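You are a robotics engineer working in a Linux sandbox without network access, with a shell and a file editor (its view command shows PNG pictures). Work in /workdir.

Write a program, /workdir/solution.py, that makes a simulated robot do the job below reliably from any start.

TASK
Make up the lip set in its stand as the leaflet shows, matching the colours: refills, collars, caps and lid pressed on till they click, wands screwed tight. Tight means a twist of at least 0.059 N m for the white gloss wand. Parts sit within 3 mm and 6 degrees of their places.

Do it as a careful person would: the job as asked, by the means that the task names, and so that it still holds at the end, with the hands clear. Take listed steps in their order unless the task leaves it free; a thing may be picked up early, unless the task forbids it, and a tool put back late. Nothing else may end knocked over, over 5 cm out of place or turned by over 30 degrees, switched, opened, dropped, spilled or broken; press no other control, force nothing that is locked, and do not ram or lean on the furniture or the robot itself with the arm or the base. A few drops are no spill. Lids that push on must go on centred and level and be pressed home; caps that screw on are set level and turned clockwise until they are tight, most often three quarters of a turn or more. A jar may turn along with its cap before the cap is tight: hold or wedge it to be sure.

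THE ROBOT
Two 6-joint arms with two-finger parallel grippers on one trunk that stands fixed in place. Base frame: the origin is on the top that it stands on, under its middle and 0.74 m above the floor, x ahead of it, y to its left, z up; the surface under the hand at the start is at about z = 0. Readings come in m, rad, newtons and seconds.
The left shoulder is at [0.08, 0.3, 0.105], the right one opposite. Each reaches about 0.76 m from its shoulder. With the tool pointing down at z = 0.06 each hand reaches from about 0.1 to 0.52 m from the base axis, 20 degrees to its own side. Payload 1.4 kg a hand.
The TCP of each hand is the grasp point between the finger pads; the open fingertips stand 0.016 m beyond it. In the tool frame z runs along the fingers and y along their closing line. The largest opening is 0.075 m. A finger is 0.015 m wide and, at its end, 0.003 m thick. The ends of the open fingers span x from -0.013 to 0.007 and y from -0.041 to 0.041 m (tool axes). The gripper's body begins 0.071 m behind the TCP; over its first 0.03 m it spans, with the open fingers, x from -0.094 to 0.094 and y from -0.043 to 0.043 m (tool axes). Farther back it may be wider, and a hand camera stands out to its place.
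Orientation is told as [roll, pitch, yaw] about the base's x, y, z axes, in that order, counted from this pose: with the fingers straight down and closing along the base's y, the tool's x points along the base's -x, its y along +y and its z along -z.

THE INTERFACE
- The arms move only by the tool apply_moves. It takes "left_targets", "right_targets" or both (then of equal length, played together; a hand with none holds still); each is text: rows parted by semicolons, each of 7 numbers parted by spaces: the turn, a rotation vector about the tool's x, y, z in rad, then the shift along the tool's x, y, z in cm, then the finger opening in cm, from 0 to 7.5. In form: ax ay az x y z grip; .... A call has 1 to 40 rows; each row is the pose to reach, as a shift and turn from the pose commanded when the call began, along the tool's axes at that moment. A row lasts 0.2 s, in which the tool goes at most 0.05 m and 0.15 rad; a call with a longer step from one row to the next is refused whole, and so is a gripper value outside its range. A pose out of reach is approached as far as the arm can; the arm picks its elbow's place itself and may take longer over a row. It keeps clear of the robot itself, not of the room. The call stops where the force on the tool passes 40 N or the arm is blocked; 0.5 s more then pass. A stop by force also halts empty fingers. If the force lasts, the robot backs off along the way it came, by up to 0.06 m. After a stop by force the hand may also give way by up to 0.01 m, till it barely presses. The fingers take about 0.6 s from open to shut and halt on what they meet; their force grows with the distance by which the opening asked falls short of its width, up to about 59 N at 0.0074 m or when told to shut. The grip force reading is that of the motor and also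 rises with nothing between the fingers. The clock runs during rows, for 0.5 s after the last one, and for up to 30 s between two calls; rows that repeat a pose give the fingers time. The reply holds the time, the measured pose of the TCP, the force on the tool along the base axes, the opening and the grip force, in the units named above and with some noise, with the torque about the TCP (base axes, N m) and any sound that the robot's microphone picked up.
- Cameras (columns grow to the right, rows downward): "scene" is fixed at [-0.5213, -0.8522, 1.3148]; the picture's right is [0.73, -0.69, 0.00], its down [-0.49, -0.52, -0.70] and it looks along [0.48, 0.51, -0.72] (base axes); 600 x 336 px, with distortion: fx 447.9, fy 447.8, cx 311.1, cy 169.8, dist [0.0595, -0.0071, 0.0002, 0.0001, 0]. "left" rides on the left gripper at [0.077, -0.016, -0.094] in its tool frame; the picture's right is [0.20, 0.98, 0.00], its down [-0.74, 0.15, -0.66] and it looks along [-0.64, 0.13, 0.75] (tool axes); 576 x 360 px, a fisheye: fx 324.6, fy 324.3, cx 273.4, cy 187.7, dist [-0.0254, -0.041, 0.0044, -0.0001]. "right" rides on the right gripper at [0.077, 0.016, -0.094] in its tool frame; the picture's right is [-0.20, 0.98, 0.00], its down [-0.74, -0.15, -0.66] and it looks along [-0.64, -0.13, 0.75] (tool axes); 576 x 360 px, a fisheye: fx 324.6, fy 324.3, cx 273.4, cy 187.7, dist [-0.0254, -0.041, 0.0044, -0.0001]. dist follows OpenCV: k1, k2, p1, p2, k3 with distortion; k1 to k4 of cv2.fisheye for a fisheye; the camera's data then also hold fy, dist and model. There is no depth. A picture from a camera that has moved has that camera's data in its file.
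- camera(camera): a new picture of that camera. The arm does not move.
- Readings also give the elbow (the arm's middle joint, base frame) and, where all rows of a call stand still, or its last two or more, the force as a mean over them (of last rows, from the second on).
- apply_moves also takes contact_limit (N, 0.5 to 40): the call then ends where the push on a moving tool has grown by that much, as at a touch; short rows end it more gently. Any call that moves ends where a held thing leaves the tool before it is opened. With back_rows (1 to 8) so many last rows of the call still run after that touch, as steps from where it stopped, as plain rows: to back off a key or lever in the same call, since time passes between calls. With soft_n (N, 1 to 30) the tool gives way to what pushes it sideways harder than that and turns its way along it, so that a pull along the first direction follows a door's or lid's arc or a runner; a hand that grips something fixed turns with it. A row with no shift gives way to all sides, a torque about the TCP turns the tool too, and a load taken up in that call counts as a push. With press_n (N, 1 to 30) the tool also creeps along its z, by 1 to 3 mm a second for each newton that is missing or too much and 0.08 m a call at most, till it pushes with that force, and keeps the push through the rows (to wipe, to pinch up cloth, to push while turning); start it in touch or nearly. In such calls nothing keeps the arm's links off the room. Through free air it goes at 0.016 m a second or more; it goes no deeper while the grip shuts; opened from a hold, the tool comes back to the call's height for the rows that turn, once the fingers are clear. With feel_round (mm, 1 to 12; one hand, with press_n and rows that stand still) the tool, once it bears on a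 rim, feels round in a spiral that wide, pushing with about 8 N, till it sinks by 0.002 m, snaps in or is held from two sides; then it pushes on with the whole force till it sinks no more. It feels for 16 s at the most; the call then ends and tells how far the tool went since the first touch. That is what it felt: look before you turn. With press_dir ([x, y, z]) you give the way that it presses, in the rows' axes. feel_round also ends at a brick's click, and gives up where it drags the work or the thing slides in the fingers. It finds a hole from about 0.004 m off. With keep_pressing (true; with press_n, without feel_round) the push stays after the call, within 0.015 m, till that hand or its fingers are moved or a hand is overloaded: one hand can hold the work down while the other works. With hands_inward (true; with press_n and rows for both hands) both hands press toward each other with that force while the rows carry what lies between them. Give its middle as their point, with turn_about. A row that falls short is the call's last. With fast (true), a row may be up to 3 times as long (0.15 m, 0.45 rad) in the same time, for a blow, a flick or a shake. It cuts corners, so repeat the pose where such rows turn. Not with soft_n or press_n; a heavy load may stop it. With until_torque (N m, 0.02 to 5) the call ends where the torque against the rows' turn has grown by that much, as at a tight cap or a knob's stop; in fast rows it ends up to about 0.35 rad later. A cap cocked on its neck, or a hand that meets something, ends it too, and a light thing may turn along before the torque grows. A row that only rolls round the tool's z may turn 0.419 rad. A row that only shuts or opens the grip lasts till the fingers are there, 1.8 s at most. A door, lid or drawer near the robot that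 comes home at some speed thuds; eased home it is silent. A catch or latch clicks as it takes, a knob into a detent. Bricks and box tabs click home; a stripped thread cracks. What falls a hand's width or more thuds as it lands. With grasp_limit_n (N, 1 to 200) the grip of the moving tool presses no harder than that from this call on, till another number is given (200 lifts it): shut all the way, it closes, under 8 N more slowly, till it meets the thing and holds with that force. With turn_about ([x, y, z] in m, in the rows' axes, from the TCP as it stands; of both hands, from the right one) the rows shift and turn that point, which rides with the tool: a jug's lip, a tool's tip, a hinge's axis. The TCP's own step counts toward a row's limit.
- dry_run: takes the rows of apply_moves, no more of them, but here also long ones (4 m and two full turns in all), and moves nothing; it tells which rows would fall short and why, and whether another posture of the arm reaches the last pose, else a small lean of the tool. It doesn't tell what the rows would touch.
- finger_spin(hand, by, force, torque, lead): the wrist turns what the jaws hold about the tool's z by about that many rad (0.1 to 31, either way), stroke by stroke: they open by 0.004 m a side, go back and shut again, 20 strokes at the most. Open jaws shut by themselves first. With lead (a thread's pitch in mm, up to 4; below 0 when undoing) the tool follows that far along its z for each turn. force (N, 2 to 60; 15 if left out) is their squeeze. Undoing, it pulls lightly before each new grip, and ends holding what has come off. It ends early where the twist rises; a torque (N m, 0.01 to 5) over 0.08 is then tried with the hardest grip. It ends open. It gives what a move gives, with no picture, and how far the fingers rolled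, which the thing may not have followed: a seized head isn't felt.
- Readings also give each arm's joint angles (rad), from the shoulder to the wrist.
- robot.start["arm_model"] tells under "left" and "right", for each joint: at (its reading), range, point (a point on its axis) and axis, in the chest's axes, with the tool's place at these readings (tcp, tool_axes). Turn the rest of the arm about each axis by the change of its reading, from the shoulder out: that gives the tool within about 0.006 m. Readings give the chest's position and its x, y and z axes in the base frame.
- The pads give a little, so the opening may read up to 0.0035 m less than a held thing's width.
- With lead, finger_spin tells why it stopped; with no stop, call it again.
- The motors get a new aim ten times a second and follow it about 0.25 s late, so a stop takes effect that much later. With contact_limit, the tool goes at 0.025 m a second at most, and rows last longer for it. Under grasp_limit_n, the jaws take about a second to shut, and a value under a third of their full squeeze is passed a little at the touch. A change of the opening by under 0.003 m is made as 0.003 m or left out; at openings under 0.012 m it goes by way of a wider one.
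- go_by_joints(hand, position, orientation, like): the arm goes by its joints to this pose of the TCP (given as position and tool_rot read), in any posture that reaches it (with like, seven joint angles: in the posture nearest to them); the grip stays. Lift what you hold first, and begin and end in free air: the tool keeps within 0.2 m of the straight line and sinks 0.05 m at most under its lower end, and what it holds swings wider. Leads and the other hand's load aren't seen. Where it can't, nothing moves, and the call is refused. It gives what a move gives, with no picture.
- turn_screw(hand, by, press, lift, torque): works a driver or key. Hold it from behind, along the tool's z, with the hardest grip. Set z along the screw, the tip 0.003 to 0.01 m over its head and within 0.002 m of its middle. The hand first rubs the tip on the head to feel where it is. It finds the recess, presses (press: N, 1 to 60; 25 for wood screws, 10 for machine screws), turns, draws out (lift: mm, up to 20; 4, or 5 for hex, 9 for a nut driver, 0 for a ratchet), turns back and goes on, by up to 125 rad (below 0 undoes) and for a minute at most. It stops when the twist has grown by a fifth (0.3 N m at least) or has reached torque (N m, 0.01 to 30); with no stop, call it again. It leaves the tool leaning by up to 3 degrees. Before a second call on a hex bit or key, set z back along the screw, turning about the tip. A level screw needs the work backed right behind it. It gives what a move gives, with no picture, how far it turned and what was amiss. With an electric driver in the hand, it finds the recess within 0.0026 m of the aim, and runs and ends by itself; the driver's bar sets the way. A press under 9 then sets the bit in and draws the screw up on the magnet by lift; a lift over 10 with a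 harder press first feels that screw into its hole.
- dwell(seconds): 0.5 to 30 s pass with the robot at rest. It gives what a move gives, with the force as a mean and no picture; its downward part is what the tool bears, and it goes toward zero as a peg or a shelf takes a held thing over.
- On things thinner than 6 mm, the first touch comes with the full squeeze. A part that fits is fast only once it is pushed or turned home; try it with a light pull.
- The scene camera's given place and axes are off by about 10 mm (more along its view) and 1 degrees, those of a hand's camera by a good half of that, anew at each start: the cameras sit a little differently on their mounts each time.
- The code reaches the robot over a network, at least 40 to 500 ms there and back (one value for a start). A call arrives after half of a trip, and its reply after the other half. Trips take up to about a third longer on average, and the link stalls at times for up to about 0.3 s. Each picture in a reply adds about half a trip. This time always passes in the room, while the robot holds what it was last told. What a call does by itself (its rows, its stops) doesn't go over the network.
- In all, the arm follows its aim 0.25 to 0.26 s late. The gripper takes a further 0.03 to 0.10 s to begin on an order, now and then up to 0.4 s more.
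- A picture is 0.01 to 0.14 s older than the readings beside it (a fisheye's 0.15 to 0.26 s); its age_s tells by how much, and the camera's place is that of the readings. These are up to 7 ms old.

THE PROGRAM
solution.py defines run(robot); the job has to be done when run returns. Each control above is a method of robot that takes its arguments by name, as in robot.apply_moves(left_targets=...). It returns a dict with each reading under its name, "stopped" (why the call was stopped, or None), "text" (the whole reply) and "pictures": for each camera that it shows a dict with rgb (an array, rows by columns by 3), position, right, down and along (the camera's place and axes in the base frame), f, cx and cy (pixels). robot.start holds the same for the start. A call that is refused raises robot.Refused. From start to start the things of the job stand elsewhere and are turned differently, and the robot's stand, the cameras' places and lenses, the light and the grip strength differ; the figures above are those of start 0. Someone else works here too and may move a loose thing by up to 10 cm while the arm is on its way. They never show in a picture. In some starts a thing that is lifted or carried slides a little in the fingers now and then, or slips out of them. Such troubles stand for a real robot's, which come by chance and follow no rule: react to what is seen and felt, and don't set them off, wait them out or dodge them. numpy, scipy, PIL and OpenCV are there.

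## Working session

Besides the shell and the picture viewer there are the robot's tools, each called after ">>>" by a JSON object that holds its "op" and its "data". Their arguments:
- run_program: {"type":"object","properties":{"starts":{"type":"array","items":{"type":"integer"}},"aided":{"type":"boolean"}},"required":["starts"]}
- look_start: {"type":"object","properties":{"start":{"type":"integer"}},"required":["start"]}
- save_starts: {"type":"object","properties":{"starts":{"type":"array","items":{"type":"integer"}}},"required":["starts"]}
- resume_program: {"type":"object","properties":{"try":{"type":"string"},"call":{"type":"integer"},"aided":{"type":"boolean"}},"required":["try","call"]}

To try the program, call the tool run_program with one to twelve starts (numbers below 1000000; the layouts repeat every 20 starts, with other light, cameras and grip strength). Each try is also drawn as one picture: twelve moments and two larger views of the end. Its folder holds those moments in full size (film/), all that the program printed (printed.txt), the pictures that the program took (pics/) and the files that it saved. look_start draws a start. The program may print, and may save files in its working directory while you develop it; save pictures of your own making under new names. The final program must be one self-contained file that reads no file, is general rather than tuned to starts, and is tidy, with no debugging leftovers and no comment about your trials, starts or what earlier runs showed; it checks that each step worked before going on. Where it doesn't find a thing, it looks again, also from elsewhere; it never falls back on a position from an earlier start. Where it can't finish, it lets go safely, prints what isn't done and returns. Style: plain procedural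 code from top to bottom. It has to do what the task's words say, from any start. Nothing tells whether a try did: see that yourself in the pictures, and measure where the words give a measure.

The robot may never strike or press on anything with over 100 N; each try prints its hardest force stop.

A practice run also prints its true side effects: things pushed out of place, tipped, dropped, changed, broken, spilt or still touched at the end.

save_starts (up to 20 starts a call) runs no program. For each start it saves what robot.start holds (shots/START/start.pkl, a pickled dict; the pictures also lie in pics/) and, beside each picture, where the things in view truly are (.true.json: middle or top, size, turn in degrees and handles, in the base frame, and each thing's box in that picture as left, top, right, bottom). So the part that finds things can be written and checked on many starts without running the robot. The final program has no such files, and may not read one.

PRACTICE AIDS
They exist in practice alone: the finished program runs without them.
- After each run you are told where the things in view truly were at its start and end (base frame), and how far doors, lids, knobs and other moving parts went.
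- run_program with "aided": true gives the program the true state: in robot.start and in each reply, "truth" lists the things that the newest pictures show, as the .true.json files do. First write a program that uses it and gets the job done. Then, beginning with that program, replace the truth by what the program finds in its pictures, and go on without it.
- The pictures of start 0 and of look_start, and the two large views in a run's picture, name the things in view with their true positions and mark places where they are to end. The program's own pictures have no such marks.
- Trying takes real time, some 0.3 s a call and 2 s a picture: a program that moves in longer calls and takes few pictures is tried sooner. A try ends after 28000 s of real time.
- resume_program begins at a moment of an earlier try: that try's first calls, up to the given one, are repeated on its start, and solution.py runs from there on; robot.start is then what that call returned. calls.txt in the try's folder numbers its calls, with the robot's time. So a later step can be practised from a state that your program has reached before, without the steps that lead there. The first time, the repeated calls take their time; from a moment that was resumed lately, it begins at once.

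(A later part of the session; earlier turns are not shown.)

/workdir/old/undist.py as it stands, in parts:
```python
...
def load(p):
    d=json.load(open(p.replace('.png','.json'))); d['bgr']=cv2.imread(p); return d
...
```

```bash
cd /workdir && python - <<'E'
import pickle
for s in (3,2,11,16,19,6):
    st,C=pickle.load(open(f'runs/015_start{s}/calls.pkl','rb'))
    print(s,[(i+1,l) for i,(n,k,r) in enumerate(C) for l in r['text'].split('\n') if not l.startswith(('left','right','chest','time')) and n!='camera'])
E
awk '/==== cap/,0' runs/015_start11/log.txt | cut -c1-120 | tail -20; awk '/==== pot/,/ENTERED/' runs/015_start19/log.txt | cut -c1-140; awk '/==== wand/,0' runs/015_start3/log.txt | cut -c1-140 | grep -v checkp
```

```text
3 [(83, 'heard: snap')]
2 [(75, 'heard: snap')]
11 [(74, 'heard: snap')]
16 [(83, 'heard: snap')]
19 [(122, 'heard: snap')]
6 [(113, 'heard: snap')]
[87 142s] over [ 10.97   9.   -10.18  -2.76  -1.31  39.26] in hand [ 8.41 -0.25 -0.22  0.11  0.59  0.05] sup 0.94 0.71
[94 153s]   hover [ -0.41 -83.28   0.95  -0.65  -0.02   6.75] sup 0.84 0.87
[95 157s]    slid [ -2.65 -67.3    2.8    1.53  -0.46  -2.39] [-5.9, 7.0, 2.0]
[96 159s]    righted [-2.48  9.15 -1.88  0.04 -1.21 -8.35] [-2.3, 2.0, -2.5]
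[97 159s]    seen [-5.56 13.17  3.13  0.5   1.06 -8.55] 0.82 0.80
[97 159s] ENTERED gold cap 0
[98 160s]    sink F 0 depth 13.42 off [-5.43  6.04  0.78 -0.53  0.33] F [5.3, -3.1, 6.4] None 
[99 161s]    sink F 0 depth 13.90 off [-5.34  0.03 -0.33 -0.64  0.33] F [4.3, -2.8, 8.3] None 
[100 162s]    sink F 3 depth 14.19 off [-5.32 -1.98 -0.37 -0.68  0.47] F [4.1, -2.0, 11.5] None 
[101 163s]    sink F 6 depth 14.68 off [-4.37  0.04 -0.2  -0.92  0.81] F [0.8, -1.0, 10.9] None 
[102 164s]    sink F 9 depth 14.99 off [-4.36  0.03 -0.2  -0.78  0.52] F [2.7, -2.4, 15.0] None 
[103 165s]    sink F 12 depth 15.48 off [-4.31 -2.98 -1.26 -0.77  0.24] F [1.2, 0.4, 16.6] None 
[104 166s]    sink F 15 depth 16.08 off [-4.31 -2.99 -1.27 -0.85  0.04] F [1.9, -1.2, 20.6] None 
[105 167s]    sink F 18 depth 16.98 off [-4.35 -0.99 -1.25 -1.52  0.05] F [0.6, -1.0, 23.5] None 
[106 168s]    sink F 21 depth 18.38 off [-2.45  3.07 -2.93 -2.79  0.11] F [0.5, 0.1, 24.9] None 
[107 169s]    sink F 21 depth 18.58 off [-2.44  3.06 -2.93 -2.65 -0.03] F [0.1, 0.2, 26.9] None 
[108 170s]    sink F 24 depth 21.48 off [-1.51  6.07 -2.78 -3.03  0.25] F [0.8, -1.0, 28.8] None 
[109 171s]    sink F 24 depth 22.38 off [-1.51  6.06 -2.79 -2.82  0.04] F [0.8, -0.3, 30.2] None 
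[113 176s] left cap [   2.84    3.85 -710.7    -0.01    0.     -0.2 ] 0.69 snaps 0
[113 176s] checkpoint 113
[14 32s] ==== pot green left tilt 16.00 cost 0.51 spot None
[17 38s] pick h 27.00 miss [-6.31 -0.45  2.87 -0.1   0.13  0.06] sup 0.68
[19 40s] pick h 3.00 miss [-7.63 -2.54 -0.46 -1.6   0.78 -0.44] sup 0.69
[24 47s] closed gap 37.30 force 26.50 miss [-4.63  0.28 -4.67  0.32  1.18  0.08]
[25 48s] checkpoint 25
[27 56s] over [ 10.54 -14.2   -0.35  -0.96   1.93   9.07] in hand [ -2.44 -29.38  -1.35   1.35  -0.11   0.2 ] sup 0.63 0.98
[37 70s]   hover [-61.03 -35.3   -1.11   0.65  -1.08  -0.38] sup 0.57 0.97
[38 74s]    slid [-50.28 -22.69   0.49  -2.3    1.37  -2.37] [-3.5, 1.5, 0.9]
[39 76s]    righted [-12.2  -11.95  -1.07  -0.72  -0.11   0.04] [-6.9, 10.4, -3.9]
[40 76s]    seen [-9.53  8.69 -2.75 -1.41  0.86 -0.67] 0.61 0.98
[47 86s]   hover [-56.72 -48.73  -1.13   4.07  -0.92   2.82] sup 0.69 0.95
[48 90s]    slid [-46.39 -32.04   2.89   1.85   2.39  -3.26] [-1.0, -0.7, 2.7]
[49 92s]    righted [-12.34 -10.88  -2.48   2.88   0.77  -2.64] [-3.4, 6.3, -2.2]
[50 92s]    seen [-10.63  -8.37  -3.84   2.2    0.29  -2.26] 0.61 0.93
[58 102s]   hover [-49.17 -48.95  -2.26   1.79  -2.65   6.92] sup 0.58 0.95
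[59 106s]    slid [-28.23 -18.53   3.42  -2.99   2.57  -2.88] [-2.1, 1.7, 2.0]
[60 108s]    righted [-10.42 -11.4   -0.26  -1.82   0.7   -2.29] [-2.2, 2.5, -2.1]
[61 108s]    seen [-12.3   -8.22  -1.79  -2.22   0.4   -1.68] 0.57 0.97
[66 114s]   hover [-46.15 -50.93  -3.9    3.22  -1.26   4.02] sup 0.62 0.93
[67 118s]    slid [-32.35 -31.02   2.6    1.     2.7   -3.26] [-4.4, 2.0, 1.3]
[68 120s]    righted [ -9.88 -11.38  -2.58   2.57   0.21  -3.08] [-2.9, 5.0, -2.7]
[69 120s]    seen [-10.14 -12.45  -3.28   2.43  -0.03  -2.69] 0.58 0.89
[76 128s]   hover [-47.23 -42.84  -1.9    0.63  -0.12   3.22] sup 0.62 0.92
[77 132s]    slid [-33.55 -22.85   2.6   -2.41   3.65  -2.94] [-2.8, 2.0, 1.9]
[78 134s]    righted [-10.92  -7.29  -0.66  -0.91   1.41  -2.32] [1.6, -2.0, 2.0]
[79 134s]    seen [-13.61  13.62  -2.01  -1.61   0.58  -1.6 ] 0.59 0.96
[86 144s]   hover [-32.89 -48.14  -2.9    2.67  -1.61   5.06] sup 0.65 0.95
[87 148s]    slid [-20.93 -31.26   2.05   1.34   2.24  -3.01] [-4.0, 2.1, 0.9]
[88 150s]    righted [-10.64  -4.36  -3.33   3.23  -0.73  -8.46] [-4.8, 6.4, -3.8]
[89 150s]    seen [-12.6    0.17   0.08   2.63  -0.11  -9.32] 0.54 0.97
[89 150s] ENTERED green pot 5
[87 142s] ==== wand brown right tilt 16.00 cost 0.76 spot None
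[90 148s] pick h 28.00 miss [-1.61  1.52 -8.71  0.52  1.65  0.26] sup 0.67
[92 150s] pick h 3.00 miss [-0.62 -8.47 -7.26  0.24  0.66 -0.75] sup 0.69
[97 157s] closed gap 16.90 force 30.70 miss [-1.34  1.75 -1.3   1.01  0.16  0.17]
[100 165s] over [  2.79 -20.69  20.1   -1.62   6.17   8.94] in hand [  0.49 -30.7   -0.01   1.38   0.04   0.3 ] sup 0.54 0.51
[107 175s]   hover [ 1.38 -4.22 -1.73 -0.38 -0.7   5.76] sup 0.42 0.52
[108 179s]    slid [-0.18 11.94 -0.47 -0.54 -0.56 -0.52] [-4.5, -6.2, -1.2]
[109 181s]    righted [ 1.37 -6.15 -0.7  -0.12 -0.51  0.18] [1.1, 0.8, 2.9]
[110 181s]    seen [  0.56 -10.08  -0.8   -1.83   0.06   0.76] 0.51 0.66
[114 185s]   hover [ 0.99 -5.32 -1.04  0.47  0.13  6.93] sup 0.48 0.75
[115 189s]    slid [-0.21 25.9  -1.   -0.22  0.33 -5.92] [-1.5, -2.8, -0.4]
[116 191s]    righted [  1.6   17.8   -1.5   -1.56   0.01 -14.66] [3.6, 5.5, 1.8]
[117 191s]    seen [  1.1   14.92  -0.82   0.34   0.71 -15.26] 0.58 0.78
[117 191s] ENTERED white wand 1
[118 192s]    sink F 0 depth 19.79 off [ 0.94  5.91  0.1  -1.65  0.14] F [5.2, 9.0, 3.9] None 
[119 194s]    sink F 0 depth 24.59 off [ 0.94  3.95 -0.89  0.04  0.14] F [5.0, 9.1, 3.5] None 
[120 194s]    sink F 0 depth 29.49 off [ 0.97  3.97 -0.92 -0.25  0.04] F [4.4, 9.5, 5.0] None 
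[121 196s]    sink F 0 depth 34.29 off [ 0.99  4.   -0.95  0.1  -0.13] F [5.0, 8.3, 2.9] None 
[122 196s]    sink F 0 depth 39.09 off [ 1.03  4.02 -0.98 -0.41  0.12] F [5.5, 9.2, 3.2] None 
[123 198s]    sink F 0 depth 42.78 off [0.97 1.06 0.05 0.23 0.24] F [4.4, 7.8, 3.7] None 
[124 198s]    sink F 0 depth 43.20 off [-0.19 -7.95 -0.06  0.4  -0.04] F [4.9, 7.5, 4.9] None 
[125 200s]    sink F 3 depth 47.53 off [ 0.89 -3.93  0.09 -0.17  0.32] F [2.7, 3.7, 1.9] None 
[126 200s]    sink F 3 depth 48.02 off [ 0.85 -5.93  0.12 -0.11  0.25] F [3.5, 6.7, 8.5] None 
[128 202s] wand at [ -15.62  -63.49 -346.29    0.63   -0.11    5.49] 0.59
[131 205s] left wand [  -2.93   -3.57 -346.      0.02    0.08   -0.66] 0.63 snaps 0
```

```bash
cd /workdir && ls && cat mk.sh && wc src/*.py && cat src/a_base.py
```

```text
body.py
cols.pkl
crop.py
e10.py
e11.py
e6.py
e7.py
e8.py
e9.py
exlib.py
fingers.pkl
fingers.py
kin.py
lay.py
mk.sh
off.py
old
partba.py
pics
raw.py
runs
sheet.py
shots
solution.py
src
standba.pkl
standba.py
start0
svy.pkl
t1.py
t2.py
t3.py
t4.py
t5.py
t6.py
v
vis0.py
#!/bin/bash
cat src/[a-z]_*.py src/dev.py src/layouts.py $1 > solution.py && python -m pyflakes solution.py 2>/dev/null | grep -i undefined; python -c "import ast;ast.parse(open('solution.py').read())"
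  333  1677 12674 src/a_base.py
  155   812  6720 src/b_move.py
  332  2245 16325 src/c_see.py
  155  1068  7643 src/d_plan.py
   52   326  2914 src/dev.py
  247  1389 11409 src/f_work.py
    1  2542 21432 src/layouts.py
 1275 10059 79117 total
"""Makes up the lip set in its stand, in the order of the leaflet.

The hand cameras find the parts. One Kalman filter holds the places of all things together with
the errors of both arms and cameras, and every picture corrects it by the things' edges.
Lengths are in m and angles in rad, except in the tables marked mm.
"""
from itertools import permutations, product
from types import SimpleNamespace as Bag

import cv2
import numpy as np
from numpy.linalg import inv, norm
from scipy.spatial import ConvexHull
from scipy.spatial.transform import Rotation

MM = 1e-3
DEG = np.pi / 180

# ---------------------------------------------------------------- the things (mm)

# Each kind is a stack of pieces: form, two half widths (box) or two radii (round), foot, top, colour.
PIECES = {
    'stand': [('box', 110, 55, 0, 30, 'white')],
    'tube': [('box', 8.9, 8.9, 0, 60, 'own'), ('round', 6, 6, 60, 78, 'white')],
    'collar': [('round', 9, 9, 0, 10, 'gold')],
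    'wand': [('round', 2, 2, 0, 44, 'white'), ('round', 9, 9, 44, 78, 'white')],
    'case': [('box', 10.9, 10.9, 0, 30, 'own'), ('round', 8.7, 8.7, 30, 42, 'gold')],
    'refill': [('round', 6.2, 6.2, 0, 28, 'grey'), ('round', 5.3, 5.3, 28, 37, 'own'),
               ('round', 5.3, 4.7, 37, 43, 'own'), ('round', 4.7, 2.7, 43, 47.5, 'own')],
    'cap': [('round', 11.45, 11.45, 0, 53, 'gold')],
    'pot': [('box', 18.9, 18.9, 0, 22, 'own'), ('round', 16.3, 16.3, 22, 30, 'own')],
    'lid': [('round', 19.9, 19.9, 0, 14, 'gold')],
}
BORES = {'tube': 3.4, 'collar': 6.3, 'case': 6.6, 'pot': 15}
COLOURS = {'tube': ('orange', 'brown', 'teal'), 'case': ('red', 'pink', 'purple'),
           'refill': ('red', 'pink', 'purple'), 'pot': ('green',)}
# The stand's pockets by colour: middle and width; its colour marks: middle.
POCKETS = {'orange': (-82, 28, 19.2), 'brown': (-30, 28, 19.2), 'teal': (22, 28, 19.2),
           'red': (-82, -28, 23.2), 'pink': (-30, -28, 23.2), 'purple': (22, -28, 23.2),
           'green': (80, 0, 39.2)}
MARKS = list(product((-82, -30, 22), (12.5, -45.5)))
TRAY = 5 * MM
SQUARE = ('tube', 'case', 'pot')
# Where a part is gripped: the fingertips' height over its foot, and its width there.
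GRIPS = {'tube': (42, 18), 'collar': (2.2, 18), 'wand': (60, 18), 'case': (21, 22), 'refill': (18, 12.6),
         'cap': (34, 23), 'pot': (13, 38), 'lid': (3.5, 40)}
# How a part goes onto its holder: the height of the holder's mouth, the way from there to the seat, the room
# its foot needs over the mouth, the lean (rad) with which it is set in, whether it goes round the mouth
# or into it, and whether it clicks home.
FITS = {kind: Bag(holder=holder, mouth=mouth * MM, depth=depth * MM, over=over * MM, lean=lean, ring=ring, clicks=clicks)
        for kind, (holder, mouth, depth, over, lean, ring, clicks) in {
            'tube': ('stand', 30, 24, 15, .12, False, False),
            'collar': ('tube', 78, 18, 15, .15, True, True),
            'wand': ('tube', 78, 52, 12, 0, False, False),
            'case': ('stand', 30, 16, 15, .11, False, False),
            'refill': ('case', 42, 12, 15, .15, False, True),
            'cap': ('case', 42, 12, 44, .08, True, True),
            'pot': ('stand', 30, 10, 15, .07, False, False),
            'lid': ('pot', 30, 8, 15, .08, True, True)}.items()}

# ---------------------------------------------------------------- the robot

DOWN = np.diag([-1., 1., -1.])
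AXES = (2, 1, 1, 1, 0, 2)
LINKS = np.array([[.02, 0, 0], [0, 0, .264], [.245, 0, .06], [0, 0, -.074], [0, 0, 0], [-.044, 0, -.1663]])
LOWEST = np.array([-2.58, -1.53, -1.15, -3.106, -1.535, -2.059])
HIGHEST = np.array([2.58, 2.05, 1.483, -.035, 1.535, 2.059])
STIFFNESS = np.array([80., 80., 80., 10., 10., 10.])
# How far the aim has to lead a joint against its friction, going down and going up.
LEAD = np.array([[-.006, -.024, -.018, -.016, -.015, -.018], [.007, .018, .013, .015, .015, .018]])
PLAY = np.array([3.7, 1.5, 1.5, 2.2, 2.2, 1.2]) * 1e-3
# The filter's entries for one arm.
FOOT, MOUNT, JOINTS, DRIFT = slice(0, 6), slice(6, 12), slice(12, 36), slice(30, 36)
DRIFT_SPREAD = .007
CRUISE = .19
PAD = np.array([-.003, 0, .011])
ARM_SPREAD = np.r_[.008, .008, .002, [.003] * 3, [.007] * 3, [.006] * 3,
                   [.015] * 3, [.04] * 3, [.012] * 6, PLAY * .5, [DRIFT_SPREAD] * 6]

world = Bag()


class Setback(Exception):
    """A step did not work."""


# ---------------------------------------------------------------- geometry

def about(axis, angle):
    rot, i, j = np.eye(3), (axis + 1) % 3, (axis + 2) % 3
    rot[i, i] = rot[j, j] = np.cos(angle)
    rot[j, i], rot[i, j] = np.sin(angle), -np.sin(angle)
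    return rot


def pose(at=(0, 0, 0), rot=np.eye(3)):
    out = np.eye(4)
    out[:3, :3], out[:3, 3] = rot, at
    return out


def upright(at, yaw):
    return pose(at, about(2, yaw))


def raised(frame, height):
    return pose((0, 0, height)) @ frame


def twist(six):
    return pose(six[3:], Rotation.from_rotvec(six[:3]).as_matrix())


def untwist(frame):
    return np.r_[Rotation.from_matrix(frame[:3, :3]).as_rotvec(), frame[:3, 3]]


def skew(v):
    return np.array([[0, -v[2], v[1]], [v[2], 0, -v[0]], [-v[1], v[0], 0]])


def adjoint(frame):
    out = np.zeros((6, 6))
    out[:3, :3] = out[3:, 3:] = frame[:3, :3]
    out[3:, :3] = skew(frame[:3, 3]) @ frame[:3, :3]
    return out


def mapped(frame, points):
    return np.asarray(points) @ frame[:3, :3].T + frame[:3, 3]


def yaw_of(frame):
    return np.arctan2(-frame[0, 1], frame[1, 1])


def lean_of(frame):
    return np.arccos(min(1., frame[2, 2]))


def wrapped(angle, period=2 * np.pi):
    return (angle + period / 2) % period - period / 2


def hull(points):
    return np.unique(np.round(ConvexHull(points).equations, 7), axis=0)


def hides(planes, eye, points, margin):
    """Which points a convex solid, grown by margin, hides from the eye."""
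    along = (points - eye) @ planes[:, :3].T
    cut = (margin - planes[:, :3] @ eye - planes[:, 3]) / np.where(along == 0, 1e-12, along)
    enter = np.where(along < 0, cut, -np.inf).max(1)
    leave = np.where(along >= 0, cut, np.inf).min(1)
    return (enter < leave) & (enter < 1) & (leave > 0)


# ---------------------------------------------------------------- kinematics

def chain(arm, q):
    """The tool's pose and the joints' screw axes."""
    rot, at, screws = np.eye(3), arm.shoulder, []
    for axis, link, angle in zip(AXES, LINKS, q):
        screws.append(np.r_[rot[:, axis], skew(at) @ rot[:, axis]])
        rot = rot @ about(axis, angle)
        at = at + rot @ link
    return pose(at, rot @ DOWN), np.array(screws).T


def solve_joints(arm, tool):
    rot = tool[:3, :3] @ DOWN
    wrist = tool[:3, 3] - rot @ LINKS[5] - arm.shoulder
    swing = np.arctan2(wrist[1], wrist[0])
    rest = about(2, -swing) @ rot
    pitch = np.arctan2(rest[0, 2], rest[2, 2])
    out = np.hypot(wrist[0], wrist[1]) - LINKS[0, 0] - LINKS[3, 2] * np.sin(pitch)
    up = wrist[2] - LINKS[3, 2] * np.cos(pitch)
    upper, fore, span = LINKS[1, 2], norm(LINKS[2]), np.hypot(out, up)
    bend = np.arccos(np.clip((upper ** 2 + span ** 2 - fore ** 2) / (2 * upper * span), -1, 1))
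    shoulder = np.pi / 2 - np.arctan2(up, out) - bend
    slope = np.arctan2(up - upper * np.cos(shoulder), out - upper * np.sin(shoulder))
    elbow = np.arctan2(LINKS[2, 2], LINKS[2, 0]) - slope - shoulder
    return np.array([swing, shoulder, elbow, pitch - shoulder - elbow,
                     -np.arcsin(rest[1, 2]), np.arctan2(rest[1, 0], rest[1, 1])])


def joint_room(q):
    return min((q - LOWEST).min(), (HIGHEST - q).min())


def joint_errors(arm, q):
    """Maps the filter's offsets, gains, plays and drifts to the errors of the joints."""
    return np.hstack([np.eye(6), np.diag(q - [0, .3, 0, -.5, 0, 0]), -np.diag(arm.side_of_play), np.eye(6)])


def footing(arm):
    return pose(arm.shoulder) @ twist(world.x[arm.slots][FOOT]) @ pose(-arm.shoulder)


def true_joints(arm, q):
    return q + joint_errors(arm, q) @ world.x[arm.slots][JOINTS]


def tool_of(arm):
    """Where the tool truly is."""
    return footing(arm) @ chain(arm, true_joints(arm, arm.q))[0]


def joints_for(arm, tool):
    """The joint readings at which the tool is truly at this pose."""
    q = solve_joints(arm, inv(footing(arm)) @ tool)
    return 2 * q - true_joints(arm, q)


def levers(arm, point):
    """How a point that rides with the tool moves with each joint."""
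    screws = chain(arm, true_joints(arm, arm.q))[1]
    return screws[3:] - skew(point) @ screws[:3]


def mount_of(arm):
    return arm.mount @ twist(world.x[arm.slots][MOUNT])


def camera_of(arm):
    return tool_of(arm) @ mount_of(arm)


# ---------------------------------------------------------------- the filter's state

def new_slots(spread):
    count = len(world.x)
    world.x = np.r_[world.x, np.zeros(len(spread))]
    world.cov = np.pad(world.cov, (0, len(spread)))
    world.cov[count:, count:] = np.diag(np.square(spread))
    return slice(count, len(world.x))


def new_arm(name, side):
    mount = twist(np.array({'left': [-.5993, -.4882, 1.3037, .077, -.016, -.094],
                            'right': [-.5148, -.6328, 1.6899, .077, .016, -.094]}[name]))
    arm = Bag(kind='arm', name=name, side=side, shoulder=np.array([.06, .3 * side, .105]), mount=mount,
              slots=new_slots(ARM_SPREAD), lead=LEAD.copy(), side_of_play=np.zeros(6),
              q=None, aim=None, gap=.075, opening=.075, held=None)
    world.x[arm.slots][24:30] = PLAY
    return arm


def new_thing(kind, colour, place, spread):
    thing = Bag(kind=kind, colour=colour, slots=new_slots(np.zeros(6)), done=False, sunk_to=0., support=1., home=place)
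    attach(thing, None, place, spread)
    world.things.append(thing)
    return thing


def label(thing):
    return f'{thing.colour} {thing.kind}'


def place_of(thing):
    if thing is None:
        return np.eye(4)
    if thing.kind == 'arm':
        return tool_of(thing)
    return place_of(thing.parent) @ local_of(thing)


def local_of(thing):
    return thing.local @ twist(world.x[thing.slots])


def attach(thing, parent, local, spread, pivot=None):
    """Lets a thing ride on a parent (None is the table), forgetting what was known of its place."""
    thing.parent, thing.local = parent, local
    world.x[thing.slots] = 0
    world.cov[thing.slots] = 0
    world.cov[:, thing.slots] = 0
    loosen(thing, spread, pivot)


def loosen(thing, spread, pivot=None):
    """Adds doubt to a thing's place: turns about and shifts along the axes of pivot (in its parent's frame)."""
    to_own = np.eye(6) if pivot is None else adjoint(inv(local_of(thing)) @ pivot)
    world.cov[thing.slots, thing.slots] += to_own @ np.diag(np.square(spread)) @ to_own.T


def rides_on(thing, other):
    while thing is not None and thing is not other:
        thing = getattr(thing, 'parent', None)
    return thing is other


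def motion_of(thing):
    """How a thing or tool moves in the room (as a twist) with each of the filter's entries."""
    if thing is None:
        return np.zeros((6, len(world.x)))
    if thing.kind == 'arm':
        out = motion_of(None)
        out[:, thing.slots][:, FOOT] = adjoint(pose(thing.shoulder))
        out[:, thing.slots][:, JOINTS] = chain(thing, true_joints(thing, thing.q))[1] @ joint_errors(thing, thing.q)
        return out
    out = motion_of(thing.parent)
    out[:, thing.slots] += adjoint(place_of(thing))
    return out


def motion_on(thing, other):
    """How a thing moves against another (as a twist in its own frame) with each of the filter's entries."""
    return adjoint(inv(place_of(thing))) @ (motion_of(thing) - motion_of(other))


def hand_over(thing, parent):
    """Lets a thing ride on another parent, keeping what is known of its place."""
    change = np.eye(len(world.x))
    change[thing.slots] = motion_on(thing, parent)
    thing.parent, thing.local = parent, inv(place_of(parent)) @ place_of(thing)
    world.x[thing.slots] = 0
    world.cov = change @ world.cov @ change.T


def learn(slopes, shortfall, spread):
    """Takes in that some measures, with these slopes by the filter's entries, are greater by shortfall than thought."""
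    gain = world.cov @ slopes.T @ inv(slopes @ world.cov @ slopes.T + np.diag(np.square(spread)))
    world.x = world.x + gain @ shortfall
    world.cov = world.cov - gain @ slopes @ world.cov


def motion_in_view(arm, things):
    """How each thing moves before the arm's camera with each of the filter's entries."""
    camera = camera_of(arm)
    own = motion_of(arm)
    own[:, arm.slots][:, MOUNT] += adjoint(camera)
    return [adjoint(inv(camera)) @ (motion_of(thing) - own) for thing in things]
```

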